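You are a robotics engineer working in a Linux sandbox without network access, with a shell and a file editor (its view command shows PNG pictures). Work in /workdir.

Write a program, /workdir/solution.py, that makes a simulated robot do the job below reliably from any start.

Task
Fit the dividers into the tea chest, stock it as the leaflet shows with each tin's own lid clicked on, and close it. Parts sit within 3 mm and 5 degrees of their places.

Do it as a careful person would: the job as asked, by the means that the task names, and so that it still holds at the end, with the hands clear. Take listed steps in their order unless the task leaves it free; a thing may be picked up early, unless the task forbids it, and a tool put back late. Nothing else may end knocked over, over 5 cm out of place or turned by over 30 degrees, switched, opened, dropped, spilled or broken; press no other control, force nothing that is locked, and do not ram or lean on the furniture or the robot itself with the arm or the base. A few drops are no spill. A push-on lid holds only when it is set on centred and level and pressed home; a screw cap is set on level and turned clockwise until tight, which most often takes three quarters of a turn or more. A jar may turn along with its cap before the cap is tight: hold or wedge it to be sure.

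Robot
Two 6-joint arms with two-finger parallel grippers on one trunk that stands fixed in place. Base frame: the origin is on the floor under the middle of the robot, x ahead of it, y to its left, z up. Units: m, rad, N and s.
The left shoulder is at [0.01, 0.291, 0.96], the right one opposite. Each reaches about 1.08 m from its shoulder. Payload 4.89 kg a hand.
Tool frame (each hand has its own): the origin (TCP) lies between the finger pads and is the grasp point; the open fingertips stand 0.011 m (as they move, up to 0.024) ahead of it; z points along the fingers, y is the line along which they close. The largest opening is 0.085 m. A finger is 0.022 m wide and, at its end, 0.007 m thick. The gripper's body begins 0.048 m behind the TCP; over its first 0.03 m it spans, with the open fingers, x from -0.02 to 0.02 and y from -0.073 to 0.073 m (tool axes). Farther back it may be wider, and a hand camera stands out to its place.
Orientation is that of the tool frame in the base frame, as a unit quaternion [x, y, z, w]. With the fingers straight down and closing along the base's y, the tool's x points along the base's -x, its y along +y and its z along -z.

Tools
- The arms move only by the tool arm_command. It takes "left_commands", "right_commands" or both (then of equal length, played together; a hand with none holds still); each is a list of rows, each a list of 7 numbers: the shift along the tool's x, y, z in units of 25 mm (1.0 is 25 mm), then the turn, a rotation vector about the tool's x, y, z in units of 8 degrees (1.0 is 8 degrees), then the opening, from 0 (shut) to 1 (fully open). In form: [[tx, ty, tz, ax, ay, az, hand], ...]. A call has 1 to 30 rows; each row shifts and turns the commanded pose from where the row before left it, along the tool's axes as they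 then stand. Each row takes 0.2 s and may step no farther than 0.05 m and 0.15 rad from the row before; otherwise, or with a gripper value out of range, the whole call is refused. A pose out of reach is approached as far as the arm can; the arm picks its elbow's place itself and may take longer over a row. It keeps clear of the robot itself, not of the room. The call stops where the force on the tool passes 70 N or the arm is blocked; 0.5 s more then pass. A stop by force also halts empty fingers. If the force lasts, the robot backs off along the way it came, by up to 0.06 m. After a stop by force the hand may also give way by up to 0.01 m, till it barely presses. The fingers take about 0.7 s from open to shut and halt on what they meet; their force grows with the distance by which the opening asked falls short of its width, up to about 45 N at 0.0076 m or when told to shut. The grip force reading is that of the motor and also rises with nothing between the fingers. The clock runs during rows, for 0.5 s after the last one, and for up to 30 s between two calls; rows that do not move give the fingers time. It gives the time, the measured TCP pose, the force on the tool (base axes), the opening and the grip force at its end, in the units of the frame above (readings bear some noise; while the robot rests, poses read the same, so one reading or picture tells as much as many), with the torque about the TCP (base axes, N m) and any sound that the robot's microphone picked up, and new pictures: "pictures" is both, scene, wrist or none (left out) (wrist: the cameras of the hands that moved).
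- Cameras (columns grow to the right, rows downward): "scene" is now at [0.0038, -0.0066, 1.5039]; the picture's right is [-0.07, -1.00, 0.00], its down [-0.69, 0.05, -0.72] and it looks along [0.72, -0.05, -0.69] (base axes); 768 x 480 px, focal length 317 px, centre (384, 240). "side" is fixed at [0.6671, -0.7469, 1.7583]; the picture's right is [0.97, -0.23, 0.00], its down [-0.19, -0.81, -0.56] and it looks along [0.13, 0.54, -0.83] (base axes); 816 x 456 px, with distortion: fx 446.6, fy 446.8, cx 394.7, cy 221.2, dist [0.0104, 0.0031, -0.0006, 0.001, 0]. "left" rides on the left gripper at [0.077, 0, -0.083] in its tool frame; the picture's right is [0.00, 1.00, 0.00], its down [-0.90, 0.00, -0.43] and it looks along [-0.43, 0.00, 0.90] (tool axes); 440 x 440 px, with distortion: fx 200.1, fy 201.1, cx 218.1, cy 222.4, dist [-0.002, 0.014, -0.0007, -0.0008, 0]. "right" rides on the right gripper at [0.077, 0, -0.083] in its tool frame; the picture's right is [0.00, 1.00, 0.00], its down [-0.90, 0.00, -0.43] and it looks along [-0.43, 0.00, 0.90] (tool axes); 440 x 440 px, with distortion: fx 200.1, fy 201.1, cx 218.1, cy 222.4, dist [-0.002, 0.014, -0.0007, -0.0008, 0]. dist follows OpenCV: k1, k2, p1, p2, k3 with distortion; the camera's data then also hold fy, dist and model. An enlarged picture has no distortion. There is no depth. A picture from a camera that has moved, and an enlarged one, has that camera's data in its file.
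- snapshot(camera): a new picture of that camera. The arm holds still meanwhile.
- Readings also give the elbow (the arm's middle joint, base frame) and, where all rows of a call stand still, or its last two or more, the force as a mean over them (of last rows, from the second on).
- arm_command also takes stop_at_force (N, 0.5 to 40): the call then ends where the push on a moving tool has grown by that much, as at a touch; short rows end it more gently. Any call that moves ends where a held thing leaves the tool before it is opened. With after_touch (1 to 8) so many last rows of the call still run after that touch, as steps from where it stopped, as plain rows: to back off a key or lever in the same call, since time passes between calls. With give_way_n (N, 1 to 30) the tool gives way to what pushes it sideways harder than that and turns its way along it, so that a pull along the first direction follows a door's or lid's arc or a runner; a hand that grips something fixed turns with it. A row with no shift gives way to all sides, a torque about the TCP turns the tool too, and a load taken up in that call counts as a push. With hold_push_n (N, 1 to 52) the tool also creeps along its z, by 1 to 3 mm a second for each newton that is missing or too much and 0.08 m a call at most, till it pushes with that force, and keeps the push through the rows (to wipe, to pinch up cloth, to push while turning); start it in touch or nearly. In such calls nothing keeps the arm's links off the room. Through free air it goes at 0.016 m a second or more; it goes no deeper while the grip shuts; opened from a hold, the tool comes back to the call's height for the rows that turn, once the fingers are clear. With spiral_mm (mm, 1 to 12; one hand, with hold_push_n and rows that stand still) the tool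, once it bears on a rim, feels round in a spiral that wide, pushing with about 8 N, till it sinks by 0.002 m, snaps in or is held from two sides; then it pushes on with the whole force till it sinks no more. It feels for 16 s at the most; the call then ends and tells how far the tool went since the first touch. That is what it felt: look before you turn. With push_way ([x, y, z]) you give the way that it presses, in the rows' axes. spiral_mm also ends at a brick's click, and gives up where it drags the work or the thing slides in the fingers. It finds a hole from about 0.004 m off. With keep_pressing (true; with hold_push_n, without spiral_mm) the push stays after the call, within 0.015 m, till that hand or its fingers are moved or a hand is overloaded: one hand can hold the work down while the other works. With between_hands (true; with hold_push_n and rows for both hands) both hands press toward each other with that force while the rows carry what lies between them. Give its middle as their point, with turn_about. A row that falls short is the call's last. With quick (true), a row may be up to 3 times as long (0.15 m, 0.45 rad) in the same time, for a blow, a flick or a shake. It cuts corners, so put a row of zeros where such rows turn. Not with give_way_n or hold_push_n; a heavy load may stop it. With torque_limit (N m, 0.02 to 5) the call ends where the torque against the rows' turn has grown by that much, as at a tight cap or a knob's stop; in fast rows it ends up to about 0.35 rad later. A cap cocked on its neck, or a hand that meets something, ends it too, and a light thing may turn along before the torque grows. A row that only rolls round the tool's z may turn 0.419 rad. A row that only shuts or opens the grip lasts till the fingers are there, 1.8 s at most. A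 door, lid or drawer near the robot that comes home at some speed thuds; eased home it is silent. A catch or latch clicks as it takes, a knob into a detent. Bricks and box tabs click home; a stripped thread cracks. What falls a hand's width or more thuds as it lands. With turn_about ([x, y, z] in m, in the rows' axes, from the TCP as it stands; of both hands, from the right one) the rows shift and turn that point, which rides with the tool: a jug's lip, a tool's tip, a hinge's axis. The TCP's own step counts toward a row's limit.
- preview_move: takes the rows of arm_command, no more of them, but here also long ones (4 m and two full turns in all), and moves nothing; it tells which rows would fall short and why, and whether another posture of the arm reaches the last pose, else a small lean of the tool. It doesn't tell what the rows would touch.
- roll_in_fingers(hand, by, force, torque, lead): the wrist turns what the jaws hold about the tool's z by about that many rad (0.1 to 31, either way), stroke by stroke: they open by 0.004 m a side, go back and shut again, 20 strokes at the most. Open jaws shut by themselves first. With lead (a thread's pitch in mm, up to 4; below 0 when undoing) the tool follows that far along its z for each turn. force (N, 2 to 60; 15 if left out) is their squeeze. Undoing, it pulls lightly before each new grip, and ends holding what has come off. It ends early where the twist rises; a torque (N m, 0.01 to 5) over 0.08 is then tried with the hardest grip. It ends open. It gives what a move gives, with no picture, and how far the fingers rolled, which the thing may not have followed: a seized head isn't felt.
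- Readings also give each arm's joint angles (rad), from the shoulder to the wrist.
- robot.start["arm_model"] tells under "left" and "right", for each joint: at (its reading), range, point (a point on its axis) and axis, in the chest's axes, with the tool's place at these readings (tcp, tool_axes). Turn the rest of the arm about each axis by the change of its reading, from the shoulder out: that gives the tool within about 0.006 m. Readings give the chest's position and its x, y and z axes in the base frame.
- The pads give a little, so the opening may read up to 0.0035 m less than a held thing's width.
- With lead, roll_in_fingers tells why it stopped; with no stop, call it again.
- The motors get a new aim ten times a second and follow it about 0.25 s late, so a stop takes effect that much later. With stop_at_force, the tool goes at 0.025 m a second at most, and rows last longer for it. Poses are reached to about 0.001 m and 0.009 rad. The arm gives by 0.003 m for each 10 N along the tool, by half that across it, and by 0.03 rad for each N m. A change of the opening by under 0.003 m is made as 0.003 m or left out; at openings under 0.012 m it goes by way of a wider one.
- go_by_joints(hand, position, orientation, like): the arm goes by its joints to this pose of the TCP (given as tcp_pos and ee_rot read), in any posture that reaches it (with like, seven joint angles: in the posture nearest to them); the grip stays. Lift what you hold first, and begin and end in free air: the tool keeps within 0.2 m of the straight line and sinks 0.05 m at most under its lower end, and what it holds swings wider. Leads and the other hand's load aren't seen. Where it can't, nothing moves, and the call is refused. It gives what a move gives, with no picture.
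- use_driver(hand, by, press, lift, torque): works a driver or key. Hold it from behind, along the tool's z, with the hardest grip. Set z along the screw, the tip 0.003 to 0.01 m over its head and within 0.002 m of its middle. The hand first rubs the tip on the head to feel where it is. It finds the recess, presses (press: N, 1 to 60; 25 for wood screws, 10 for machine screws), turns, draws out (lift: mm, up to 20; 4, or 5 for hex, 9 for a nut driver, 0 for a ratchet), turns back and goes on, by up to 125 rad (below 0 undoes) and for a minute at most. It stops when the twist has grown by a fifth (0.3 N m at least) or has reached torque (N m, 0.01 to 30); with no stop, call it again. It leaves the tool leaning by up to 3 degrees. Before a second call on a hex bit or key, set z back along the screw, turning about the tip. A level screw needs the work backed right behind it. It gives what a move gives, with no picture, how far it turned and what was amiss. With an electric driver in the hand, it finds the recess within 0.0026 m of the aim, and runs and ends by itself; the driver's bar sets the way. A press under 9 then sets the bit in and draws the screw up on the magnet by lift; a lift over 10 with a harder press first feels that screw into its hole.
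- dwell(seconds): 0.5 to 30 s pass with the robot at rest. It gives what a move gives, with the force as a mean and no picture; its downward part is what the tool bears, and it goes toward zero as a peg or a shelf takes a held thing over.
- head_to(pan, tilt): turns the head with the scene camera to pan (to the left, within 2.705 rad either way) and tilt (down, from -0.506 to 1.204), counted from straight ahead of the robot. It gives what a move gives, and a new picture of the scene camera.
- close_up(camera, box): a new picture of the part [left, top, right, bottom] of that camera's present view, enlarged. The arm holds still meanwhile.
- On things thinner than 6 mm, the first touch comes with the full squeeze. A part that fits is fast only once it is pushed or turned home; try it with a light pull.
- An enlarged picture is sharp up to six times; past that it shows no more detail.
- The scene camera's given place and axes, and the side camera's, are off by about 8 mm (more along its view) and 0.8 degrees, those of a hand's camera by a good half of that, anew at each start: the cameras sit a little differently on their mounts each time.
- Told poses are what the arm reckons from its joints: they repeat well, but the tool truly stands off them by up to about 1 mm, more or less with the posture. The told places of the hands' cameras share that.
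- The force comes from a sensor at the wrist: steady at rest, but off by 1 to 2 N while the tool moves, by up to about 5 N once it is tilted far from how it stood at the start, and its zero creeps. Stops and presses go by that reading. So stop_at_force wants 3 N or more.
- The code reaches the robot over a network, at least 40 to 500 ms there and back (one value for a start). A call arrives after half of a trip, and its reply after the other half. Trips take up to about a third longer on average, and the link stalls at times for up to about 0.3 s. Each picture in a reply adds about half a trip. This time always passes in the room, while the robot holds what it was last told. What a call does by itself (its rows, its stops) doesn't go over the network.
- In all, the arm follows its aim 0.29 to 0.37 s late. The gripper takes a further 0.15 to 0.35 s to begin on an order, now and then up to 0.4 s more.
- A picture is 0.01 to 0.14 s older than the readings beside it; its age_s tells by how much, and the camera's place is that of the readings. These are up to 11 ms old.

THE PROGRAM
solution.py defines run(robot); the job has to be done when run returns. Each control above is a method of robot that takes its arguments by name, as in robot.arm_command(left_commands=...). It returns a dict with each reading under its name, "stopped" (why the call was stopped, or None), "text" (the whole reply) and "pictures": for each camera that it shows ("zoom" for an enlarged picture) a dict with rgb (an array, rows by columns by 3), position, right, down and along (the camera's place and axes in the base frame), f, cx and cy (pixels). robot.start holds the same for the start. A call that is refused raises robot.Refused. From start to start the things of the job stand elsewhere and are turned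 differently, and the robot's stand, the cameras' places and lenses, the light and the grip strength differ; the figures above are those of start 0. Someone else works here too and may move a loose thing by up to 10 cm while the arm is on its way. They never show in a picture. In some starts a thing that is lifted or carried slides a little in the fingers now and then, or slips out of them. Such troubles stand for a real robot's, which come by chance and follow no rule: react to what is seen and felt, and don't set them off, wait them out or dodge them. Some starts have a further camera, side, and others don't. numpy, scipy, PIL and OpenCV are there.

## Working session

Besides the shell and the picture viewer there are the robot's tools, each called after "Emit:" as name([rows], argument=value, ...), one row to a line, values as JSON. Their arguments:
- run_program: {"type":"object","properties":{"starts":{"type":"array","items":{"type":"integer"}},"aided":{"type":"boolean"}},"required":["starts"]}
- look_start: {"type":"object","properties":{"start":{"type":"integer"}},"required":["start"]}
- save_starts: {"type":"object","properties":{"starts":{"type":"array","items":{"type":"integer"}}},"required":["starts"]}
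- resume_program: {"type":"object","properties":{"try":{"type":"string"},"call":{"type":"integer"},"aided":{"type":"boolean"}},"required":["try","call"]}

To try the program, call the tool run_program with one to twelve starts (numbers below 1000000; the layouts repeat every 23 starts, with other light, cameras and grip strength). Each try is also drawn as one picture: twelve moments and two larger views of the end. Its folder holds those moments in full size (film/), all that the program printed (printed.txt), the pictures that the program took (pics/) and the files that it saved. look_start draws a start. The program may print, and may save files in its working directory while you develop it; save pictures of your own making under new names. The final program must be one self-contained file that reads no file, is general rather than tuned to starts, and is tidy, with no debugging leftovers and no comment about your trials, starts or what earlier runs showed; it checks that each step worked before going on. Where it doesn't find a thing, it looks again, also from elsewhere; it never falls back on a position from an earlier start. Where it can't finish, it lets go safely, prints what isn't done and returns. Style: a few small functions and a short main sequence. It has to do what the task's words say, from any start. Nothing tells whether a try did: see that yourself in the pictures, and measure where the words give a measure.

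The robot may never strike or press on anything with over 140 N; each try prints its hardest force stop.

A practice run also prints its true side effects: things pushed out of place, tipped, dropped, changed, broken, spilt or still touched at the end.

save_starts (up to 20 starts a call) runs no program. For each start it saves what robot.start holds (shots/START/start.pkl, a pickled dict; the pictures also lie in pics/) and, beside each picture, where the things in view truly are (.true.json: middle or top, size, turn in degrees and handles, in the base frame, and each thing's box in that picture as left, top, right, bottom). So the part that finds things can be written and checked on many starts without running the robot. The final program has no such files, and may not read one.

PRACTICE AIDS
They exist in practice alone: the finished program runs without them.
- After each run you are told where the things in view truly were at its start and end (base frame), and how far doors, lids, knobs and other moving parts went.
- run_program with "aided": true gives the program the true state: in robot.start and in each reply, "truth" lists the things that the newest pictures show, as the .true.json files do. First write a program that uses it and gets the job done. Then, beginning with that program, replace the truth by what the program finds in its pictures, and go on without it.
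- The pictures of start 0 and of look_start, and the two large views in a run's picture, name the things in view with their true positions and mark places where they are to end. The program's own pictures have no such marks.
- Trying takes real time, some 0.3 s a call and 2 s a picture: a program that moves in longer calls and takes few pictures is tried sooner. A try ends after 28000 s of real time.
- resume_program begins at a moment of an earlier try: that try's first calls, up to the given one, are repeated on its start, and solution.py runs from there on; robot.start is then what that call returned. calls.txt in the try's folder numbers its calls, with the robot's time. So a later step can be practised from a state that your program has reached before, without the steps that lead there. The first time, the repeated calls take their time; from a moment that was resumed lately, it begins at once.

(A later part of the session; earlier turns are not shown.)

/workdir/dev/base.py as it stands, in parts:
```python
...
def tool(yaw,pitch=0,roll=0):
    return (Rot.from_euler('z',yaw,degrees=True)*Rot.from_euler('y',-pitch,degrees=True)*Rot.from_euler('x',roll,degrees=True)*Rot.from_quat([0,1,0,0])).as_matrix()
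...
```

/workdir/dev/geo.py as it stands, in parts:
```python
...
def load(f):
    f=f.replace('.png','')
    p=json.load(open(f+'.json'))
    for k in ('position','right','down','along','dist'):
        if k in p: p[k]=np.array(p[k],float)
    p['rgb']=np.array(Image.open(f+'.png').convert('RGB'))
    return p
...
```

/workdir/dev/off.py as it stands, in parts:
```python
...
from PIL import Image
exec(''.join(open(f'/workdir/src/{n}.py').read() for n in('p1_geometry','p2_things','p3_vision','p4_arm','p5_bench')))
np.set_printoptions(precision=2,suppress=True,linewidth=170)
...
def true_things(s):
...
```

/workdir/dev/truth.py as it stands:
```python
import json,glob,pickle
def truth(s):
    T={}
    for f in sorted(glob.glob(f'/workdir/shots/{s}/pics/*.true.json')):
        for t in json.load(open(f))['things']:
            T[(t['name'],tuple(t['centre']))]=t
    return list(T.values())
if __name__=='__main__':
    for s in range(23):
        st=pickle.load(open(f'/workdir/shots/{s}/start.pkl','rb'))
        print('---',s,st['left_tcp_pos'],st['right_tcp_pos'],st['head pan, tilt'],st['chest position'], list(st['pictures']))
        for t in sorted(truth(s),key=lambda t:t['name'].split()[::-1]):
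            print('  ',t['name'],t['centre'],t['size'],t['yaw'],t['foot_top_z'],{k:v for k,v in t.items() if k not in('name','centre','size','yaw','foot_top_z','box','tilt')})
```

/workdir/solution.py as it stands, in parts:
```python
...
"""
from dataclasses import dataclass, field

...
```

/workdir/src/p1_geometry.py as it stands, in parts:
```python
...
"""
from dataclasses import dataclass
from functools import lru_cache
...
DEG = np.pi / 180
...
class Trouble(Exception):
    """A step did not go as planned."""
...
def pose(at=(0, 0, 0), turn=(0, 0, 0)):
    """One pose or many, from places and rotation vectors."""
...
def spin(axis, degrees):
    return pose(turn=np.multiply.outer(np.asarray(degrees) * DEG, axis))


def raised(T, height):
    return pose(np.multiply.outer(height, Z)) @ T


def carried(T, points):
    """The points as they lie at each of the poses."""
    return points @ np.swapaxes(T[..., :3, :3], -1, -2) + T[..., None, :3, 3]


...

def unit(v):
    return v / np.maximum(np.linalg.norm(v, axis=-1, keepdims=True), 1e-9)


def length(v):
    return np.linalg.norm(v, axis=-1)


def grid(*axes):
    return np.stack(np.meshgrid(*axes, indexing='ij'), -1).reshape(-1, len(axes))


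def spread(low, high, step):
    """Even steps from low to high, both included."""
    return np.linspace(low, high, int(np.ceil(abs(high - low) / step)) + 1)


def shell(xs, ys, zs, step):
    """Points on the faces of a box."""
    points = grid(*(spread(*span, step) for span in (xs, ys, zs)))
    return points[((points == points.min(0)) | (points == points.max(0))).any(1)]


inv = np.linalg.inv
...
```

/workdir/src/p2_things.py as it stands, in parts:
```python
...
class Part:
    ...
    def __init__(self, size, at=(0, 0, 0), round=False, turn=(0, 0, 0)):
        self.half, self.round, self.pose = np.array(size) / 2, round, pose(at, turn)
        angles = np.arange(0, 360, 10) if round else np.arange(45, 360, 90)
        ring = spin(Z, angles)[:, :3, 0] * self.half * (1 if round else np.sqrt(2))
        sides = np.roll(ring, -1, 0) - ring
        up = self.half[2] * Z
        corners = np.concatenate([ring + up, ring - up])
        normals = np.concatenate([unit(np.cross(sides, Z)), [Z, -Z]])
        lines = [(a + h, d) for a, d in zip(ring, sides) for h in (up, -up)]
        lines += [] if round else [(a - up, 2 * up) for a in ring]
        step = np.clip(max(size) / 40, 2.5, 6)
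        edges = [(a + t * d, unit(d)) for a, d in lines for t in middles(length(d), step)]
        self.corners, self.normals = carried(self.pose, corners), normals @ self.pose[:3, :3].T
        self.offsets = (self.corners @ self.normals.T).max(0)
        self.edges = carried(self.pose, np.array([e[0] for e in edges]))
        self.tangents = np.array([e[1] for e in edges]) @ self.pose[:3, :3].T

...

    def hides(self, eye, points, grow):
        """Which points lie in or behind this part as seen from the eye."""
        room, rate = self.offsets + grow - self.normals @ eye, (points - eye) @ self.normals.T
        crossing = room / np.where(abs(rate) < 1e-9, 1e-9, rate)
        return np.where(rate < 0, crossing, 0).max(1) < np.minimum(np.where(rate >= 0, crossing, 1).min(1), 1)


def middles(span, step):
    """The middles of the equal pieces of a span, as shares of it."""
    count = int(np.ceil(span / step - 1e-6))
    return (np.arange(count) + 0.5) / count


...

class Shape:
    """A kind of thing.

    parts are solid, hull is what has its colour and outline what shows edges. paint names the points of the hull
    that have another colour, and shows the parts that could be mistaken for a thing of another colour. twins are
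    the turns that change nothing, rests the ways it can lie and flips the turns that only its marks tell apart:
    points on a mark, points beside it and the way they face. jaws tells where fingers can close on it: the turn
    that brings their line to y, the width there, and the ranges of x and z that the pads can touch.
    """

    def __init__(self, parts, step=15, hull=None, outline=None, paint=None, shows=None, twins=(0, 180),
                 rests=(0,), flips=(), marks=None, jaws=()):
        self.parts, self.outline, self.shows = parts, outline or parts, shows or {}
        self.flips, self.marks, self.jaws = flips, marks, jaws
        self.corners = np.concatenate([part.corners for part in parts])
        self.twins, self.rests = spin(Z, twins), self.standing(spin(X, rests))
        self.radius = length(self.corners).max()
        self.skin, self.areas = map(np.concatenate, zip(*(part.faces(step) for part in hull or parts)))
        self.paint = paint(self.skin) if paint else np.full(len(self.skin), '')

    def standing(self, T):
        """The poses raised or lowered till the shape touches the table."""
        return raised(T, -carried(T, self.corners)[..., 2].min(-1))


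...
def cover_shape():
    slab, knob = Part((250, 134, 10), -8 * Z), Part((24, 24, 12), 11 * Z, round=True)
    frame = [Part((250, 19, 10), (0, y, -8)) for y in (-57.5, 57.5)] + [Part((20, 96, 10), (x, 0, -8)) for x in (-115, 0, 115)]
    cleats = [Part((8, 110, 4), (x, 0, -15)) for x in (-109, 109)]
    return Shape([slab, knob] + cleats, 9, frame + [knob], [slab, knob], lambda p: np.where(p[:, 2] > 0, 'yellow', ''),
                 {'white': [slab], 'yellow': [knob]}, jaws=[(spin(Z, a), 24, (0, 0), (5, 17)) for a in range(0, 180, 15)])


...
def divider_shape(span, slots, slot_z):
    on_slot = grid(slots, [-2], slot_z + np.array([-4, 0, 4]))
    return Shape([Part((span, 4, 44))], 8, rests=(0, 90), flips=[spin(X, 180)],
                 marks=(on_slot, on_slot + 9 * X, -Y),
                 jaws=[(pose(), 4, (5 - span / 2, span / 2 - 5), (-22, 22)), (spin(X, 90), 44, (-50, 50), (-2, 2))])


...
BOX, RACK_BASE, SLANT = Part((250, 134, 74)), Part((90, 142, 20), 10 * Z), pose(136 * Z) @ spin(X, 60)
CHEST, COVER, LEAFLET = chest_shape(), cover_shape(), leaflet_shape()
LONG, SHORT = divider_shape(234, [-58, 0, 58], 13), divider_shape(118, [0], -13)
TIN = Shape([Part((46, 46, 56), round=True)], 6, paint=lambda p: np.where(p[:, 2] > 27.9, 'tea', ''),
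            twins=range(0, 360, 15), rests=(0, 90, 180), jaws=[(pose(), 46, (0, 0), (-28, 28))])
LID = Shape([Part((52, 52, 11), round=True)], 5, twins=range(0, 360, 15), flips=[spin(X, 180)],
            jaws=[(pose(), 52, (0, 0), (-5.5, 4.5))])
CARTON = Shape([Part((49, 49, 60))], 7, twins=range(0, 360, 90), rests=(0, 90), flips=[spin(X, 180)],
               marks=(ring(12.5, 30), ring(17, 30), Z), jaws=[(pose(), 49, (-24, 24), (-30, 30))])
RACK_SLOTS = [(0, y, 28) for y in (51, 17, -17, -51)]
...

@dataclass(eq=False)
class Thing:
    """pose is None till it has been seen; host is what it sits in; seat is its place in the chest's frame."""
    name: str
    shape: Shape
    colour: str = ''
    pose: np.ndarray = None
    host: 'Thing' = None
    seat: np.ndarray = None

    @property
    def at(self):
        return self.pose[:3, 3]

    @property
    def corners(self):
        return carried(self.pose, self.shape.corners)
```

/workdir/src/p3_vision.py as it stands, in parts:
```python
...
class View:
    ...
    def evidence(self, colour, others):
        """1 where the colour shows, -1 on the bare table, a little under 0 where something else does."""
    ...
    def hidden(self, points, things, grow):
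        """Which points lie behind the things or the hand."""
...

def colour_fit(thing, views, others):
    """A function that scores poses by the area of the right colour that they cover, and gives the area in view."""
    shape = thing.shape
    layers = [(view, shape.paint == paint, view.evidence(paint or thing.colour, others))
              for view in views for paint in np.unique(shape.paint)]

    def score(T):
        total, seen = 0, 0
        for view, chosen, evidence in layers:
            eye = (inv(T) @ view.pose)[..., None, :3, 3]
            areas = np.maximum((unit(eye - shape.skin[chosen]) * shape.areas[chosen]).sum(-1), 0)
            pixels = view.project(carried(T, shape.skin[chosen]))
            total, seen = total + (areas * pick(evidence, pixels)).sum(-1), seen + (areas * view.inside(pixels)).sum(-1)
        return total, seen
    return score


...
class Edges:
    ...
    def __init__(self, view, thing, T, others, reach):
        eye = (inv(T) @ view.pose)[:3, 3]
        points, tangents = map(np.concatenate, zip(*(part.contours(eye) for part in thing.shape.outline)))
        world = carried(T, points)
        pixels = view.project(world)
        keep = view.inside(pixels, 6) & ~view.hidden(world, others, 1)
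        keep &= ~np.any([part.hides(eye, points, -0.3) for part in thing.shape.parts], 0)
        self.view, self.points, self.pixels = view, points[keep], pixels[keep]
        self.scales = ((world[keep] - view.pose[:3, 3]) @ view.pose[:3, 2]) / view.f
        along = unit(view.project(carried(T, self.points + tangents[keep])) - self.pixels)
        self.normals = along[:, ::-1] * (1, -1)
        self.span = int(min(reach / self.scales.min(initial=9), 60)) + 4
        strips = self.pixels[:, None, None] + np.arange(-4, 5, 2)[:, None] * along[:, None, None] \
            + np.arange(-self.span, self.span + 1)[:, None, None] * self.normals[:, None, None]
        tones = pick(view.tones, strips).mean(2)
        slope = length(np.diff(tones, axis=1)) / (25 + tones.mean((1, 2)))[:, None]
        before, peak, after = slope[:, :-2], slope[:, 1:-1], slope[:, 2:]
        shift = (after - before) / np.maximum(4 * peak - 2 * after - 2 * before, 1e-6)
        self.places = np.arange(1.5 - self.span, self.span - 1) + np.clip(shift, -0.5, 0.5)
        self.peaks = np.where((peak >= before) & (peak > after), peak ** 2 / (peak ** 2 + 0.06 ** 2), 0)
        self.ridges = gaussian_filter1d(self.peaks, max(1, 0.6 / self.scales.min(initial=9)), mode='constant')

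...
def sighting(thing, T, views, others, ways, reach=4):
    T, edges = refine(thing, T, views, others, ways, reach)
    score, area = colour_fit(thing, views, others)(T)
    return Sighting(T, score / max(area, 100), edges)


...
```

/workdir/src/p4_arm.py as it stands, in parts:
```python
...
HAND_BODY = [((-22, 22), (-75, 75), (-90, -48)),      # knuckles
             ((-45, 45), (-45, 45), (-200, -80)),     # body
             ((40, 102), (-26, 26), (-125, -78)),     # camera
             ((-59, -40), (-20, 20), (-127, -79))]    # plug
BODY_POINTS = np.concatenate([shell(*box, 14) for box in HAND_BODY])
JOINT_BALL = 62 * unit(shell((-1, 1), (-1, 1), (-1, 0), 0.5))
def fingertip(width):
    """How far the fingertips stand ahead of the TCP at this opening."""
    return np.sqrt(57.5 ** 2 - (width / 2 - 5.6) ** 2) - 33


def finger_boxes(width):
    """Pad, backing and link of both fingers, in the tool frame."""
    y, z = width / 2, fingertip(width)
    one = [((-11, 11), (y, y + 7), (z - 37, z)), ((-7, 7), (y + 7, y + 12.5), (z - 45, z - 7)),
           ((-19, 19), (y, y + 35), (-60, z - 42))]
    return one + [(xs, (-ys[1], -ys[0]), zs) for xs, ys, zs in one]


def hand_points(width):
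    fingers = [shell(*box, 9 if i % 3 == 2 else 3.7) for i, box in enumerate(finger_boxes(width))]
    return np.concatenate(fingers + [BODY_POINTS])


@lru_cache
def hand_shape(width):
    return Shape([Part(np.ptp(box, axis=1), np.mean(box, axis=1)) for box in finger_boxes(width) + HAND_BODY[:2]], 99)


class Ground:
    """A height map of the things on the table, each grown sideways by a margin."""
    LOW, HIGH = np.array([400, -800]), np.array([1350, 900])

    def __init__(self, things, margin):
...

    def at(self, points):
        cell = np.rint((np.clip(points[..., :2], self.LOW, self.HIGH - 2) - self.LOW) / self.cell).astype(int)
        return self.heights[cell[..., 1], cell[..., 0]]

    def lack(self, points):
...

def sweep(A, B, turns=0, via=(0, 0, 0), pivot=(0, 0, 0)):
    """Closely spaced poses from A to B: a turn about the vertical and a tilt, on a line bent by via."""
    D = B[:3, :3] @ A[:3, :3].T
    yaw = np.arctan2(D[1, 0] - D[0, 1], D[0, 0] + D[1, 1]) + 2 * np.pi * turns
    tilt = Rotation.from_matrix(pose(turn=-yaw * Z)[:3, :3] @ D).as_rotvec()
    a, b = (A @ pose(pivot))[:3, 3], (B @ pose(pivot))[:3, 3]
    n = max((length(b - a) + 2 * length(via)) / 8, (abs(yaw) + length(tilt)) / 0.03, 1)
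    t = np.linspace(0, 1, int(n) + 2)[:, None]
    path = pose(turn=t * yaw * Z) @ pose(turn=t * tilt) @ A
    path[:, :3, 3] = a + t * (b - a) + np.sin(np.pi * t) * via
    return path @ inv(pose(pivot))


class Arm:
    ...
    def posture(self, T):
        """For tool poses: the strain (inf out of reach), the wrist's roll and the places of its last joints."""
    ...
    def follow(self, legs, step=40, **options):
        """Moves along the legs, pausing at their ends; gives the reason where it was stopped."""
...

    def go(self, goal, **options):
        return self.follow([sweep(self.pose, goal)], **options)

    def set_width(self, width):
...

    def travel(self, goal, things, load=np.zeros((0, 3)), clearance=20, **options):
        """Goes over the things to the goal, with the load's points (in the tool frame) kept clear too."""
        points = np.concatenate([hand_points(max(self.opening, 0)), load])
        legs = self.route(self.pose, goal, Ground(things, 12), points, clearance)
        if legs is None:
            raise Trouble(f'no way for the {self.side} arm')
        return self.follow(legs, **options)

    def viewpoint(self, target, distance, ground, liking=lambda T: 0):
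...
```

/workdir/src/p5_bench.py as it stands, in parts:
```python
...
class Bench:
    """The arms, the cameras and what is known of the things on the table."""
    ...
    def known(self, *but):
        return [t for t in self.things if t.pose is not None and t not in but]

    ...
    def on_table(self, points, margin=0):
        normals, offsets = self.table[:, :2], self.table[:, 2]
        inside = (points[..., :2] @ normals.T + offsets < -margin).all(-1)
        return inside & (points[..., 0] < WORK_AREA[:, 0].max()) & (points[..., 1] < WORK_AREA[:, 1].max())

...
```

```bash
cd /workdir; python3 - <<'E'
import re
p='src/p2_things.py'; s=open(p).read()
s=s.replace('''class Shape:
    """A kind of thing.
''','''@dataclass(eq=False)
class Jaws:
    """Two faces for the fingers to close on, across y once they are turned by one of the turns.

    xs and zs are the ranges that the pads can touch, and places the xs to try. The grip is asked to close by squeeze.
    """
    width: float
    xs: tuple
    zs: tuple
    places: tuple
    turns: np.ndarray = field(default_factory=pose)
    squeeze: float = 9


class Shape:
    """A kind of thing.
''')
s=s.replace('''    points on a mark, points beside it and the way they face. jaws tells where fingers can close on it: the turn
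    that brings their line to y, the width there, and the ranges of x and z that the pads can touch.
''','''    points on a mark, points beside it and the way they face. It may be let go as high as drop over its place.
''')
s=s.replace("marks=None, jaws=()):","marks=None, jaws=(), drop=0):").replace("self.flips, self.marks, self.jaws = flips, marks, jaws","self.flips, self.marks, self.jaws, self.drop = flips, marks, jaws, drop")
s=s.replace("jaws=[(spin(Z, a), 24, (0, 0), (5, 17)) for a in range(0, 180, 15)])","jaws=[Jaws(24, (0, 0), (5, 17), [0], spin(Z, range(0, 180, 15)))])")
s=s.replace("jaws=[(pose(), 4, (5 - span / 2, span / 2 - 5), (-22, 22)), (spin(X, 90), 44, (-50, 50), (-2, 2))])",
 "jaws=[Jaws(4, (-55, 55), (-22, 22), [-29, 29]), Jaws(44, (-50, 50), (-2, 2), [-29, 29], spin(X, 90))])")
s=s.replace("jaws=[(pose(), 46, (0, 0), (-28, 28))])","jaws=[Jaws(46, (0, 0), (-28, 28), ROUND_PLACES)], drop=25)")
s=s.replace("jaws=[(pose(), 52, (0, 0), (-5.5, 4.5))])","jaws=[Jaws(52, (0, 0), (-5.5, 4.5), ROUND_PLACES)], drop=16)")
s=s.replace("jaws=[(pose(), 49, (-24, 24), (-30, 30))])","jaws=[Jaws(49, (-24, 24), (-30, 30), [-12, 0, 12], squeeze=2.7)], drop=25)")
s=s.replace("CHEST, COVER, LEAFLET =","ROUND_PLACES = (-7, -3.5, 0, 3.5, 7)\nCHEST, COVER, LEAFLET =")
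s=s.replace("for t in middles(length(d), step)]","for t in middles(length(d), min(step, np.inf if round else length(d) / 3))]")
s=s.replace('''    def hides(self, eye, points, grow):''','''    def holds(self, points, grow):
        return (points @ self.normals.T < self.offsets + grow).all(-1)

    def hides(self, eye, points, grow):''')
open(p,'w').write(s)
p='src/p1_geometry.py'; s=open(p).read()
s=s.replace("import dataclass","import dataclass, field")
s=s.replace('''def unit(v):''','''def gap(A, B):
    """The distance between two poses, and the angle in degrees."""
    return length((A - B)[..., :3, 3]), np.arccos(np.clip(((A * B)[..., :3, :3].sum((-1, -2)) - 1) / 2, -1, 1)) / DEG


def slope(v):
    """The angle of a direction from straight up, in degrees."""
    return np.arccos(np.clip(v[..., 2], -1, 1)) / DEG


def unit(v):''')
open(p,'w').write(s)
p='src/p3_vision.py'; s=open(p).read()
s=s.replace("slope = length(np.diff(tones","contrast = length(np.diff(tones").replace("slope[:, :-2], slope[:, 1:-1], slope[:, 2:]","contrast[:, :-2], contrast[:, 1:-1], contrast[:, 2:]")
s=s.replace('''def colour_fit(thing, views, others):
    """A function that scores poses by the area of the right colour that they cover, and gives the area in view."""
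    shape = thing.shape
    layers = [(view, shape.paint == paint, view.evidence(paint or thing.colour, others))
              for view in views for paint in np.unique(shape.paint)]
''','''def colour_fit(thing, views, others, at=None):
    """A function that scores poses by the area of the right colour that they cover, and gives the area in view.

    With a pose at, what the other things would hide there is left out.
    """
    shape, layers = thing.shape, []
    for view in views:
        free = True if at is None else ~view.hidden(carried(at, shape.skin), others, 0)
        layers += [(view, free & (shape.paint == paint), view.evidence(paint or thing.colour, others if at is None else []))
                   for paint in np.unique(shape.paint) if (free & (shape.paint == paint)).any()]
''')
s=s.replace("score, area = colour_fit(thing, views, others)(T)","score, area = colour_fit(thing, views, others, T)(T)")
open(p,'w').write(s)
p='src/p4_arm.py'; s=open(p).read()
s=s.replace("def sweep(A, B, turns=0, via=(0, 0, 0), pivot=(0, 0, 0)):","def sweep(A, B, turns=0, via=(0, 0, 0), spacing=8):")
s=s.replace("a, b = (A @ pose(pivot))[:3, 3], (B @ pose(pivot))[:3, 3]","a, b = A[:3, 3], B[:3, 3]").replace("2 * length(via)) / 8,","2 * length(via)) / spacing,").replace("return path @ inv(pose(pivot))","return path")
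s=s.replace("shell(*box, 14) for box in HAND_BODY","shell(*box, 13) for box in HAND_BODY")
s=s.replace('''def hand_points(width):
    fingers = [shell(*box, 9 if i % 3 == 2 else 3.7) for i, box in enumerate(finger_boxes(width))]
    return np.concatenate(fingers + [BODY_POINTS])
''','''def hand_points(width):
    fingers = [shell(*box, 9 if i % 3 == 2 else 3.7) for i, box in enumerate(finger_boxes(width))]
    return np.concatenate(fingers + [BODY_POINTS])


def hand_edges(width):
    """Few points that stand for the hand where it comes from above: the edges of its boxes."""
    points = []
    for i, box in enumerate(finger_boxes(width) + HAND_BODY):
        every = shell(*box, 4 if i in (0, 1, 3, 4) else 13)
        on_edge = ((every == every.min(0)) | (every == every.max(0))).sum(1) >= 2
        points.append(every[on_edge & (every[:, 2] > box[2][1] - (15 if i < 6 else 45))])
    return np.concatenate(points)
''')
s=s.replace('''    def go(self, goal, **options):
        return self.follow([sweep(self.pose, goal)], **options)
''','''    def go(self, goal):
        self.follow_through([sweep(self.pose, goal)])

    def follow_through(self, legs):
        if stopped := self.follow(legs):
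            raise Trouble(stopped)

    def settle(self, goal):
        """Goes to a pose nearby as exactly as it can."""
        for _ in range(3):
            distance, angle = gap(self.pose, goal)
            if distance > 0.3 or angle > 0.15:
                self.go(goal)

    def feel(self, goal, force):
        """Goes slowly toward the goal till it touches something; gives how far short it ended."""
        stopped = self.follow([sweep(self.pose, goal, spacing=3)], step=3, stop_at_force=force)
        if stopped and 'as much as was asked' not in stopped:
            raise Trouble(stopped)
        return gap(self.pose, goal)[0]
''')
s=s.replace("clearance=20, **options):","clearance=20):").replace("        return self.follow(legs, **options)\n","        self.follow_through(legs)\n")
open(p,'w').write(s)
E
cat > src/p6_plan.py <<'E'
# ---------------------------------------------------------------- planning

@lru_cache
def grasps(shape, jaws):
    """The tool poses, in the thing's frame, that hold it by these faces; and a cost that is low for a sure hold."""
    tip = fingertip(jaws.width) * Z
    tips = grid(jaws.places, [0], spread(jaws.zs[0] - 3, jaws.zs[1] + 3, np.clip(np.ptp(jaws.zs) / 14, 0.7, 2.5)))
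    tools = (pose(tips)[:, None] @ spin(Y, range(0, 360, 15)) @ pose(-tip)).reshape(-1, 4, 4)
    on_pad = carried(inv(tools), grid(spread(*jaws.xs, 3), [0], spread(*jaws.zs, 1))) - tip
    touching = (abs(on_pad[..., 0]) < 7.5) & (on_pad[..., 2] < 0)
    depth = np.where(touching, -on_pad[..., 2], 0).max(1)
    aside = abs((touching * on_pad[..., 0]).sum(1)) / np.maximum(touching.sum(1), 1)
    reach = np.where(touching, on_pad[..., 2], -99).max(1) + depth
    good = (reach > min(6, 0.5 * np.ptp(jaws.zs))) & (depth < 27)
    tools = (jaws.turns.reshape(-1, 1, 4, 4) @ tools[good]).reshape(-1, 4, 4)
    costs = np.resize(25 / np.minimum(reach[good], 20) + aside[good] / 14, len(tools))
    hand = hand_points(jaws.width + 4)
    hand = hand[length(hand) < 80]
    clear = [not any(part.holds(carried(T, hand), 1.5).any() for part in shape.parts) for T in tools]
    return tools[clear], costs[clear]


def release_width(jaws):
    return max(jaws.width + 2.5, 14)


def reach_cost(arm, T):
    """The cost of bringing the tool to these poses and of rising from there."""
    tilt, above = slope(-T[..., :3, 2]), raised(T, np.maximum(140 - T[..., 2, 3], 30))
    return np.where(tilt < 62, (tilt / 25) ** 2, np.inf) + arm.posture(T)[0] + arm.posture(above)[0]


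def lacks(arm, T, cost, ground, widths):
    """How far the poses that are within reach have to rise to be clear, at each of the openings."""
    lack, able = np.full(cost.shape, np.inf), np.isfinite(cost)
    if able.any():
        points = np.concatenate([hand_edges(width) for width in widths])
        lack[able] = np.concatenate([arm.lack(ground, some, points) for some in np.array_split(T[able], 1 + able.sum() // 500)])
    return lack + 1.2


@dataclass
class Plan:
    """How an arm takes a thing, and the poses that it may bring it to."""
    cost: float
    arm: Arm = None
    jaws: Jaws = None
    tool: np.ndarray = None
    opening: float = 0
    goals: np.ndarray = None
    final: bool = False


class Planner:
    """Plans the handling of one thing among the others as they lie."""

    def __init__(self, bench, thing):
        self.bench, self.thing, self.shape = bench, thing, thing.shape
        self.tight, self.wide = (Ground(bench.known(thing), margin) for margin in (0.7, 4))

    def takings(self, arm, jaws):
        """For each grasp: the cost, the tool's pose and the opening of the best way to take the thing by it."""
        tools, own = grasps(self.shape, jaws)
        T = self.thing.pose @ self.shape.twins @ tools[:, None]
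        cost = own[:, None] + reach_cost(arm, T) + gap(arm.pose, T)[1] / 300
        openings = np.zeros(cost.shape)
        for play, ground, extra in ((16, self.wide, 0), (10, self.tight, 1.5), (4, self.tight, 2)):
            open_still = np.where(openings == 0, cost, np.inf)
            cost[openings == 0] += extra
            openings[lacks(arm, T, open_still, ground, (jaws.width, jaws.width + play)) <= 0] = jaws.width + play
        cost[openings == 0] = np.inf
        best = np.arange(len(T)), cost.argmin(1)
        return cost[best], T[best], openings[best]

    def placings(self, arm, jaws, tools, goals, final):
        """For each grasp: the cost of the best way to bring the thing to a goal, that goal, and the drop to it."""
        T = goals @ tools[:, None]
        cost = reach_cost(arm, T) + gap(arm.pose, T)[1] / 600
        drop = np.maximum(lacks(arm, T, cost, self.tight if final else self.wide, [release_width(jaws)]), 0)
        cost += np.where(drop <= (self.shape.drop if final else 0), drop / 4, np.inf)
        best = np.arange(len(T)), cost.argmin(1)
        return cost[best], goals[best[1]], drop[best]

    def seats(self):
        return self.bench.chest.pose @ self.thing.seat @ self.shape.twins

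    def stops(self, arms, rest):
        """Poses on a free spot of the table that all these arms reach."""
        spots = grid(np.arange(600, 1000, 10), np.arange(-450, 500, 10), [0])
        room = cv2.distanceTransform(np.uint8(self.wide.heights == 0), cv2.DIST_L2, 3) * self.wide.cell
        room = room[tuple(self.wide.cells(spots))] - self.shape.radius
        cost = np.maximum(60 - room, 0) / 10 + length(spots - self.thing.at) / 300
        cost += sum(np.maximum(length((spots - arm.base)[:, :2]) - 800, 0) / 30 for arm in arms)
        cost[(room < 8) | ~self.bench.on_table(spots, self.shape.radius + 60)] = np.inf
        yaws = range(0, 360, 15) if rest[2, 2] < 0.9 else np.arange(0, 360 / len(self.shape.twins), 15)
        twins = self.shape.twins if rest[2, 2] > 0.9 else self.shape.twins[::max(1, len(self.shape.twins) // 4)]
        return cost.min(), (pose(spots[cost.argmin()]) @ spin(Z, yaws)[:, None] @ rest @ twins).reshape(-1, 4, 4)

    def finisher(self):
        """The arm that reaches the thing's seat best."""
        return min(self.bench.arms, key=lambda arm: length((self.seats()[0, :3, 3] - arm.base)[:2]))

    def best(self):
        """The cheapest plan: straight to the seat, or else to a stop from where it is easier to get there."""
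        takings = [(arm, jaws, *self.takings(arm, jaws)) for arm in self.bench.arms for jaws in self.shape.jaws]
        best = Plan(np.inf)
        for rest, extra in [(None, 0)] + list(zip(self.shape.rests[:2], (4, 20))):
            for arm, jaws, costs, tools, openings in takings:
                able = costs + extra < best.cost
                if able.any():
                    onward, goals = (0, self.seats()) if rest is None else self.stops({arm, self.finisher()}, rest)
                    total = costs[able] + extra + onward
                    total += self.placings(arm, jaws, grasps(self.shape, jaws)[0][able], goals, rest is None)[0]
                    if total.min() < best.cost:
                        i = np.flatnonzero(able)[total.argmin()]
                        best = Plan(total.min(), arm, jaws, tools[i], openings[i], goals, rest is None)
        if best.arm is None:
            raise Trouble(f'no way to take the {self.thing.name}')
        return best


E
python3 - <<'E'
p='/workdir/src/p4_arm.py'; s=open(p).read()
s=s.replace('''    def at(self, points):
        cell = np.rint((np.clip(points[..., :2], self.LOW, self.HIGH - 2) - self.LOW) / self.cell).astype(int)
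        return self.heights[cell[..., 1], cell[..., 0]]
''','''    def cells(self, points):
        cell = np.rint((np.clip(points[..., :2], self.LOW, self.HIGH - 2) - self.LOW) / self.cell).astype(int)
        return cell[..., 1], cell[..., 0]

    def at(self, points):
        return self.heights[self.cells(points)]
''')
open(p,'w').write(s)
E
sed -i "s/'p5_bench')/'p5_bench','p6_plan')/" dev/off.py
cat > dev/t_plan.py <<'E'
exec(open('/workdir/dev/off.py').read())
import pickle
class R: pass
for sh in (LONG,SHORT,TIN,LID,CARTON,COVER):
    t0=time.time(); print([len(grasps(sh,j)[0]) for j in sh.jaws],'%.1f'%(time.time()-t0),end=' ')
print(len(hand_edges(50)))
def mkbench(s):
    r=R(); r.start=pickle.load(open(f'/workdir/shots/{s}/start.pkl','rb')); b=Bench(r)
    b.table=ConvexHull(grid((580,1300),(-560,900))).equations
    tr=true_things(s); sh=[x for x in tr if x.shape is SHORT]
    for t in b.things:
        m=[x for x in tr if x.name==t.name]
        if t.shape is SHORT: t.pose=sh.pop().pose
        elif m: t.pose=m[0].pose
    b.rack.pose=b.dividers[0].pose@pose((0,-51,-28))
    return b
for s in map(int,sys.argv[1:]):
    b=mkbench(s); tins=list(b.tins.values()); lids=list(b.lids.values()); cs=list(b.cartons.values()); xs=(-87,-29,29,87)
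    b.dividers[0].seat=pose(-7*Z)
    for d,x in zip(b.dividers[1:],(-58,0,58)): d.seat=pose((x,0,-7))@spin(Z,90)
    for t,l,c,x in zip(tins,lids,cs,xs): t.seat=pose((x,29,-1)); l.seat=pose((x,29,25.5)); c.seat=pose((x,-29,1))
    b.cover.seat=pose(50*Z)
    print('start',s)
    for t in b.dividers+[tins[i] for i in(0,3,1,2)]+[lids[i] for i in(0,3,1,2)]+[cs[i] for i in(1,2,0,3)]+[b.cover]:
        if t.pose is None: t.pose=b.chest.pose@t.seat; continue
        for k in range(3):
            t0=time.time(); P=Planner(b,t)
            try: p=P.best()
            except Trouble as e: print(e); break
            G=inv(t.pose)@p.tool; c,g,d=P.placings(p.arm,p.jaws,G[None],p.goals,p.final)
            tip=(G@pose(fingertip(p.jaws.width)*Z))[:3,3]
            print('  %-22s %-5s cost %.1f open %d tilt %2.0f/%2.0f tip r%.0f z%.1f drop %.1f %s %.1fs'%(t.name,p.arm.side,p.cost,p.opening-p.jaws.width,slope(-p.tool[:3,2]),slope(-(g[0]@G)[:3,2]),length(tip[:2]),tip[2],d[0],'' if p.final else g[0][:2,3],time.time()-t0))
            t.pose=g[0]
            if p.final: break
        t.pose=b.chest.pose@t.seat
E
python3 dev/t_plan.py 0 6
```

```text
[237, 468] 0.2 [299, 548] 0.1 [940] 0.1 [630] 0.0 [897] 0.1 [588] 0.1 314
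start 0
  long divider           left  cost 1.6 open 16 tilt  0/ 0 tip r29 z-2.5 drop 0.0  0.0s
  short divider 1        left  cost 1.7 open 16 tilt  0/ 0 tip r29 z-2.5 drop 0.0  0.0s
  short divider 2        left  cost 1.7 open 16 tilt  0/ 0 tip r29 z-2.5 drop 0.0  0.0s
  short divider 3        left  cost 1.7 open 16 tilt  0/ 0 tip r29 z-2.5 drop 0.0  0.0s
  red tea tin            left  cost 9.5 open 16 tilt 30/30 tip r7 z1.2 drop 0.0 [850. 450.] 0.5s
  red tea tin            left  cost 3.0 open 16 tilt  0/ 0 tip r7 z16.1 drop 0.7  0.6s
  blue tea tin           right cost 8.7 open 16 tilt 15/15 tip r0 z18.6 drop 18.3  0.5s
  yellow tea tin         right cost 2.5 open 16 tilt  0/ 0 tip r0 z16.1 drop 0.7  0.9s
  green tea tin          right cost 4.2 open 16 tilt 15/15 tip r0 z18.6 drop 1.6  0.7s
no way to take the red tin lid
  green tin lid          right cost 7.6 open 16 tilt 15/15 tip r7 z-0.8 drop 9.9  0.4s
  orange tea bag carton  right cost 2.0 open 16 tilt  0/ 0 tip r12 z15.9 drop 0.0  0.1s
  teal tea bag carton    right cost 5.5 open 16 tilt  0/ 0 tip r12 z20.8 drop 10.0  0.1s
  white tea bag carton   right cost 6.2 open 16 tilt  0/ 0 tip r12 z3.7 drop 0.0 [ 690. -100.] 0.2s
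  white tea bag carton   left  cost 5.9 open 16 tilt  0/ 0 tip r12 z3.7 drop 0.0 [ 690. -100.] 0.2s
  white tea bag carton   left  cost 5.9 open 16 tilt  0/ 0 tip r12 z3.7 drop 0.0 [ 690. -100.] 0.2s
  purple tea bag carton  right cost 8.3 open 16 tilt 15/15 tip r12 z20.8 drop 18.8  0.1s
  tea chest lid          left  cost 5.7 open 16 tilt 30/30 tip r0 z4.6 drop 0.0  0.0s
start 6
  long divider           left  cost 1.6 open 16 tilt  0/ 0 tip r29 z-2.5 drop 0.0  0.0s
  short divider 1        left  cost 1.9 open 16 tilt  0/ 0 tip r29 z-2.5 drop 0.0  0.0s
  short divider 2        left  cost 1.7 open 16 tilt  0/ 0 tip r29 z-2.5 drop 0.0  0.0s
  short divider 3        left  cost 1.7 open 16 tilt  0/ 0 tip r29 z-2.5 drop 0.0  0.0s
  red tea tin            left  cost 6.7 open 16 tilt  0/ 0 tip r0 z1.2 drop 0.0 [680. 290.] 1.4s
  red tea tin            left  cost 5.3 open 16 tilt  0/ 0 tip r0 z1.2 drop 0.0 [680. 290.] 1.1s
  red tea tin            left  cost 5.3 open 16 tilt  0/ 0 tip r0 z1.2 drop 0.0 [680. 290.] 1.1s
  blue tea tin           right cost 10.6 open 16 tilt 30/30 tip r7 z18.6 drop 19.3  0.4s
  yellow tea tin         right cost 4.3 open 16 tilt 15/15 tip r3 z18.6 drop 1.0  0.9s
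  green tea tin          left  cost 2.5 open 16 tilt  0/ 0 tip r0 z16.1 drop 0.7  1.0s
  red tin lid            right cost 9.4 open 16 tilt 15/15 tip r7 z-0.8 drop 15.9  0.5s
  green tin lid          left  cost 5.8 open 16 tilt  0/ 0 tip r0 z-3.6 drop 9.8  1.2s
  orange tea bag carton  right cost 5.0 open 16 tilt 30/30 tip r12 z20.8 drop 0.0  0.1s
  teal tea bag carton    right cost 8.7 open 16 tilt 30/30 tip r12 z23.2 drop 13.1  0.0s
  white tea bag carton   right cost 9.2 open 16 tilt  0/ 0 tip r12 z3.7 drop 0.0 [ 690. -210.] 0.1s
  white tea bag carton   left  cost 7.8 open 16 tilt 15/15 tip r12 z20.8 drop 18.8  0.2s
  purple tea bag carton  right cost 5.4 open 16 tilt  0/ 0 tip r12 z3.7 drop 0.0 [700. -60.] 0.2s
  purple tea bag carton  left  cost 5.3 open 16 tilt  0/ 0 tip r12 z3.7 drop 0.0 [700. -60.] 0.2s
  purple tea bag carton  left  cost 5.3 open 16 tilt  0/ 0 tip r12 z3.7 drop 0.0 [700. -60.] 0.2s
  tea chest lid          left  cost 2.2 open 16 tilt  0/ 0 tip r0 z2.0 drop 0.0  0.1s
```

```bash
cd /workdir; python3 - <<'E'
p='/workdir/src/p6_plan.py'; s=open(p).read()
s=s.replace('''    depth = np.where(touching, -on_pad[..., 2], 0).max(1)
    aside = abs((touching * on_pad[..., 0]).sum(1)) / np.maximum(touching.sum(1), 1)
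    reach = np.where(touching, on_pad[..., 2], -99).max(1) + depth
    good = (reach > min(6, 0.5 * np.ptp(jaws.zs))) & (depth < 27)
    tools = (jaws.turns.reshape(-1, 1, 4, 4) @ tools[good]).reshape(-1, 4, 4)
    costs = np.resize(25 / np.minimum(reach[good], 20) + aside[good] / 14, len(tools))
''','''    low, high = (np.where(touching[..., None], on_pad, none) for none in (99, -99))
    low, high = low.min(1), high.max(1)
    hold = np.minimum(length((high - low)[:, ::2]), -low[:, 2])
    good = (hold > min(6, 0.5 * np.ptp(jaws.zs))) & (low[:, 2] > -27)
    tools = (jaws.turns.reshape(-1, 1, 4, 4) @ tools[good]).reshape(-1, 4, 4)
    costs = np.resize(25 / np.minimum(hold[good], 20) + abs(low + high)[good, 0] / 28, len(tools))
''')
s=s.replace("cost += np.where(drop <= (self.shape.drop if final else 0), drop / 4, np.inf)","cost += np.where(drop <= final * self.shape.drop, 8 * (drop / self.shape.drop) ** 2 + drop / 20, np.inf)")
s=s.replace("np.maximum(60 - room, 0) / 10","np.maximum(40 - room, 0) / 12")
s=s.replace('''        best = Plan(np.inf)
        for rest, extra in [(None, 0)] + list(zip(self.shape.rests[:2], (4, 20))):
''','''        best, jaws = Plan(np.inf), self.shape.jaws[0]
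        tools, own = grasps(self.shape, jaws)
        last = (own + (slope(-tools[:, :3, 2]) / 25) ** 2 + self.placings(self.finisher(), jaws, tools, self.seats(), True)[0]).min()
        for rest, extra in [(None, 0)] + list(zip(self.shape.rests[:2], (last + 2, last + 20))):
''')
open(p,'w').write(s)
p='/workdir/src/p2_things.py'; s=open(p).read()
s=s.replace("drop=0):","drop=1):").replace("ROUND_PLACES)], drop=25)","ROUND_PLACES)], drop=21)").replace("drop=16)","drop=20)").replace("2.7)], drop=25)","2.7)], drop=32)")
open(p,'w').write(s)
E
python3 dev/t_plan.py 0 6 3 9 | cut -c1-110
```

```text
[244, 480] 0.3 [306, 560] 0.2 [1117] 0.1 [918] 0.1 [910] 0.2 [624] 0.2 314
start 0
  long divider           left  cost 1.6 open 16 tilt  0/ 0 tip r29 z-2.5 drop 0.0  0.0s
  short divider 1        left  cost 1.7 open 16 tilt  0/ 0 tip r29 z-2.5 drop 0.0  0.0s
  short divider 2        left  cost 1.7 open 16 tilt  0/ 0 tip r29 z-2.5 drop 0.0  0.0s
  short divider 3        left  cost 1.7 open 16 tilt  0/ 0 tip r29 z-2.5 drop 0.0  0.0s
  red tea tin            left  cost 9.9 open 16 tilt 30/30 tip r7 z1.2 drop 0.0 [830. 210.] 0.7s
  red tea tin            left  cost 2.7 open 16 tilt  0/ 0 tip r7 z13.6 drop 3.1  1.1s
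  blue tea tin           right cost 10.7 open 16 tilt 15/15 tip r0 z21.1 drop 15.8  0.6s
  yellow tea tin         right cost 2.2 open 16 tilt  0/ 0 tip r0 z13.6 drop 3.1  1.1s
  green tea tin          right cost 3.8 open 16 tilt 15/15 tip r0 z16.1 drop 4.1  0.9s
no way to take the red tin lid
  green tin lid          right cost 7.4 open 16 tilt 15/15 tip r7 z-0.8 drop 9.9  0.7s
  orange tea bag carton  right cost 1.8 open 16 tilt  0/ 0 tip r12 z13.4 drop 1.3  0.1s
  teal tea bag carton    right cost 4.2 open 16 tilt  0/ 0 tip r12 z18.3 drop 12.4  0.1s
  white tea bag carton   right cost 5.5 open 16 tilt  0/ 0 tip r12 z20.8 drop 16.0  0.1s
  purple tea bag carton  right cost 7.1 open 16 tilt 15/15 tip r12 z23.2 drop 16.4  0.1s
  tea chest lid          left  cost 5.6 open 16 tilt 30/30 tip r0 z4.6 drop 0.0  0.0s
start 6
  long divider           left  cost 1.6 open 16 tilt  0/ 0 tip r29 z-2.5 drop 0.0  0.0s
  short divider 1        left  cost 1.9 open 16 tilt  0/ 0 tip r29 z-2.5 drop 0.0  0.0s
  short divider 2        left  cost 1.7 open 16 tilt  0/ 0 tip r29 z-2.5 drop 0.0  0.0s
  short divider 3        left  cost 1.7 open 16 tilt  0/ 0 tip r29 z-2.5 drop 0.0  0.0s
  red tea tin            left  cost 10.4 open 16 tilt 15/15 tip r7 z23.6 drop 15.2  1.5s
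  blue tea tin           right cost 11.5 open 16 tilt 30/30 tip r7 z23.6 drop 14.4  0.5s
  yellow tea tin         right cost 3.9 open 16 tilt 15/15 tip r3 z18.6 drop 3.4  1.1s
  green tea tin          left  cost 2.2 open 16 tilt  0/ 0 tip r0 z13.6 drop 3.1  1.3s
  red tin lid            right cost 11.2 open 16 tilt 15/15 tip r7 z-0.8 drop 15.9  0.6s
  green tin lid          left  cost 5.7 open 16 tilt  0/ 0 tip r0 z-3.6 drop 9.8  1.7s
  orange tea bag carton  right cost 4.7 open 16 tilt 30/30 tip r0 z18.3 drop 2.0  0.1s
  teal tea bag carton    right cost 7.3 open 16 tilt 30/30 tip r12 z23.2 drop 13.1  0.1s
  white tea bag carton   right cost 9.1 open 16 tilt 30/30 tip r12 z23.2 drop 19.1  0.1s
  purple tea bag carton  left  cost 5.6 open 16 tilt  0/ 0 tip r12 z20.8 drop 16.0  0.2s
  tea chest lid          left  cost 2.2 open 16 tilt  0/ 0 tip r0 z2.0 drop 0.0  0.1s
start 3
  long divider           left  cost 1.7 open 16 tilt  0/ 0 tip r29 z-2.5 drop 0.0  0.0s
  short divider 1        left  cost 1.6 open 16 tilt  0/ 0 tip r29 z-2.5 drop 0.0  0.0s
  short divider 2        left  cost 1.6 open 16 tilt  0/ 0 tip r29 z-2.5 drop 0.0  0.0s
  short divider 3        left  cost 1.6 open 16 tilt  0/ 0 tip r29 z-2.5 drop 0.0  0.0s
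  red tea tin            left  cost 7.2 open 16 tilt  0/ 0 tip r7 z18.6 drop 13.2  1.8s
  blue tea tin           left  cost 8.3 open 16 tilt 15/15 tip r7 z23.6 drop 10.9  1.3s
  yellow tea tin         right cost 2.9 open 16 tilt  0/ 0 tip r0 z13.6 drop 3.1  1.3s
  green tea tin          right cost 4.5 open 16 tilt 15/15 tip r3 z18.6 drop 5.3  1.0s
  red tin lid            right cost 10.7 open 16 tilt 15/15 tip r7 z-0.8 drop 15.9  0.5s
  green tin lid          left  cost 5.6 open 16 tilt  0/ 0 tip r0 z-3.6 drop 9.8  0.9s
  orange tea bag carton  left  cost 1.6 open 16 tilt  0/ 0 tip r12 z13.4 drop 1.3  0.1s
  teal tea bag carton    left  cost 4.0 open 16 tilt  0/ 0 tip r12 z18.3 drop 12.4  0.1s
  white tea bag carton   left  cost 5.5 open 16 tilt  0/ 0 tip r12 z20.8 drop 16.0  0.1s
  purple tea bag carton  right cost 9.9 open 16 tilt  0/ 0 tip r12 z3.7 drop 0.0 [690. -70.] 0.2s
  purple tea bag carton  left  cost 5.5 open 16 tilt  0/ 0 tip r12 z20.8 drop 16.0  0.1s
  tea chest lid          left  cost 3.1 open 16 tilt 15/15 tip r0 z4.6 drop 0.0  0.1s
start 9
  long divider           left  cost 1.8 open 16 tilt  0/ 0 tip r29 z-2.5 drop 0.0  0.0s
  short divider 1        left  cost 1.6 open 16 tilt  0/ 0 tip r29 z-2.5 drop 0.0  0.0s
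  short divider 2        left  cost 1.6 open 16 tilt  0/ 0 tip r29 z-2.5 drop 0.0  0.0s
  short divider 3        left  cost 2.0 open 16 tilt  0/ 0 tip r29 z-2.5 drop 0.0  0.0s
  red tea tin            left  cost 11.8 open 16 tilt 30/30 tip r3 z21.1 drop 15.9  1.0s
  blue tea tin           right cost 10.6 open 16 tilt 15/15 tip r7 z23.6 drop 15.2  0.5s
  yellow tea tin         right cost 6.2 open 16 tilt 30/30 tip r3 z18.6 drop 3.7  0.9s
  green tea tin          left  cost 3.7 open 16 tilt 15/15 tip r0 z16.1 drop 4.1  1.3s
  red tin lid            right cost 15.7 open 16 tilt  0/ 0 tip r0 z-3.6 drop 0.0 [720.  30.] 0.7s
  red tin lid            left  cost 9.3 open 16 tilt 15/15 tip r4 z-0.8 drop 13.1  1.6s
  green tin lid          right cost 9.8 open 16 tilt 30/30 tip r7 z1.2 drop 9.2  0.3s
  orange tea bag carton  right cost 3.8 open 16 tilt 15/15 tip r12 z18.3 drop 7.0  0.1s
  teal tea bag carton    left  cost 4.0 open 16 tilt  0/ 0 tip r12 z18.3 drop 12.4  0.1s
  white tea bag carton   right cost 13.1 open 16 tilt 45/45 tip r12 z28.1 drop 16.5  0.1s
  purple tea bag carton  right cost 5.7 open 16 tilt  0/ 0 tip r12 z20.8 drop 16.0  0.1s
  tea chest lid          left  cost 3.1 open 16 tilt 15/15 tip r0 z4.6 drop 0.0  0.0s
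```

```bash
cd /workdir; sed -i 's/\[release_width(jaws)\]), 0)/[release_width(jaws) - 1.5]), 0)/' src/p6_plan.py
sed -i 's/t.seat=pose((x,29,-1)); l.seat=pose((x,29,25.5))/t.seat=pose((x*.992,28.3,-1)); l.seat=pose((x*.992,28.3,25.5))/' dev/t_plan.py
cat > /tmp/t.py <<'E'
import sys; sys.argv=sys.argv[:1]
exec(open('/workdir/dev/t_plan.py').read())
b=mkbench(0); t=b.lids['red']; P=Planner(b,t); arm=b.arms[1]; j=LID.jaws[0]
tools,own=grasps(LID,j); T=t.pose@LID.twins@tools[:,None]
c=reach_cost(arm,T); print(np.isfinite(c).sum(), np.unique(slope(-T[np.isfinite(c)][:,:3,2]).round()))
l=lacks(arm,T,c,P.tight,(52,56)); print(np.sort(l.ravel())[:10])
for x in b.known(): print(x.name,x.at)
print(P.takings(arm,j)[0].min())
E
python3 /tmp/t.py; python3 dev/t_plan.py 3 9 | grep -E "tin|lid" | cut -c1-110
```

```text
[244, 480] 0.3 [306, 560] 0.2 [1117] 0.1 [918] 0.1 [910] 0.2 [624] 0.1 314
393 [45. 60.]
[0.85 0.85 1.54 1.54 1.54 1.54 1.54 2.24 2.24 2.24]
tea chest [788.  68.  37.]
tea chest lid [1067.  326.   17.]
rack [729.94 331.73   0.  ]
long divider [780. 322.  28.]
short divider 1 [747. 329.  28.]
short divider 2 [714. 335.  28.]
short divider 3 [680. 342.  28.]
white tea bag carton [ 705. -206.   30.]
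orange tea bag carton [ 799. -529.   30.]
teal tea bag carton [795. -94.  30.]
purple tea bag carton [1021. -331.   30.]
red tea tin [986. 108.  28.]
yellow tea tin [ 707. -375.   28.]
green tea tin [ 806. -309.   28.]
blue tea tin [ 953. -533.   28.]
red tin lid [1104.  -459.     5.5]
green tin lid [914.  -94.    5.5]
inf
  red tea tin            left  cost 2.7 open 16 tilt  0/ 0 tip r7 z13.6 drop 3.4  1.7s
  blue tea tin           right cost 7.0 open 16 tilt  0/ 0 tip r0 z3.7 drop 0.0 [680. -10.] 1.5s
  blue tea tin           left  cost 2.8 open 16 tilt  0/ 0 tip r7 z13.6 drop 3.4  1.6s
  yellow tea tin         right cost 3.0 open 16 tilt  0/ 0 tip r0 z13.6 drop 3.4  1.2s
  green tea tin          right cost 3.5 open 16 tilt 15/15 tip r3 z16.1 drop 3.8  0.9s
  red tin lid            right cost 8.7 open 16 tilt 15/15 tip r7 z-0.8 drop 12.6  0.5s
  green tin lid          left  cost 5.7 open 16 tilt  0/ 0 tip r0 z-3.6 drop 10.1  0.8s
  tea chest lid          left  cost 3.1 open 16 tilt 15/15 tip r0 z4.6 drop 0.0  0.1s
  red tea tin            right cost 9.2 open 16 tilt  0/ 0 tip r0 z1.2 drop 0.0 [680. 160.] 1.0s
  red tea tin            left  cost 3.1 open 16 tilt  0/ 0 tip r7 z13.6 drop 3.4  1.1s
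  blue tea tin           right cost 10.8 open 16 tilt 15/15 tip r7 z23.6 drop 15.5  0.4s
  yellow tea tin         right cost 6.2 open 16 tilt 30/30 tip r3 z18.6 drop 4.0  0.7s
  green tea tin          left  cost 3.8 open 16 tilt 15/15 tip r0 z16.1 drop 4.3  1.0s
  red tin lid            right cost 15.3 open 16 tilt  0/ 0 tip r0 z-3.6 drop 0.0 [720.  30.] 0.5s
  red tin lid            left  cost 9.0 open 16 tilt 15/15 tip r4 z-0.8 drop 12.4  1.3s
  green tin lid          right cost 9.2 open 16 tilt 30/30 tip r7 z1.2 drop 7.6  0.2s
  tea chest lid          left  cost 3.1 open 16 tilt 15/15 tip r0 z4.6 drop 0.0  0.0s
```

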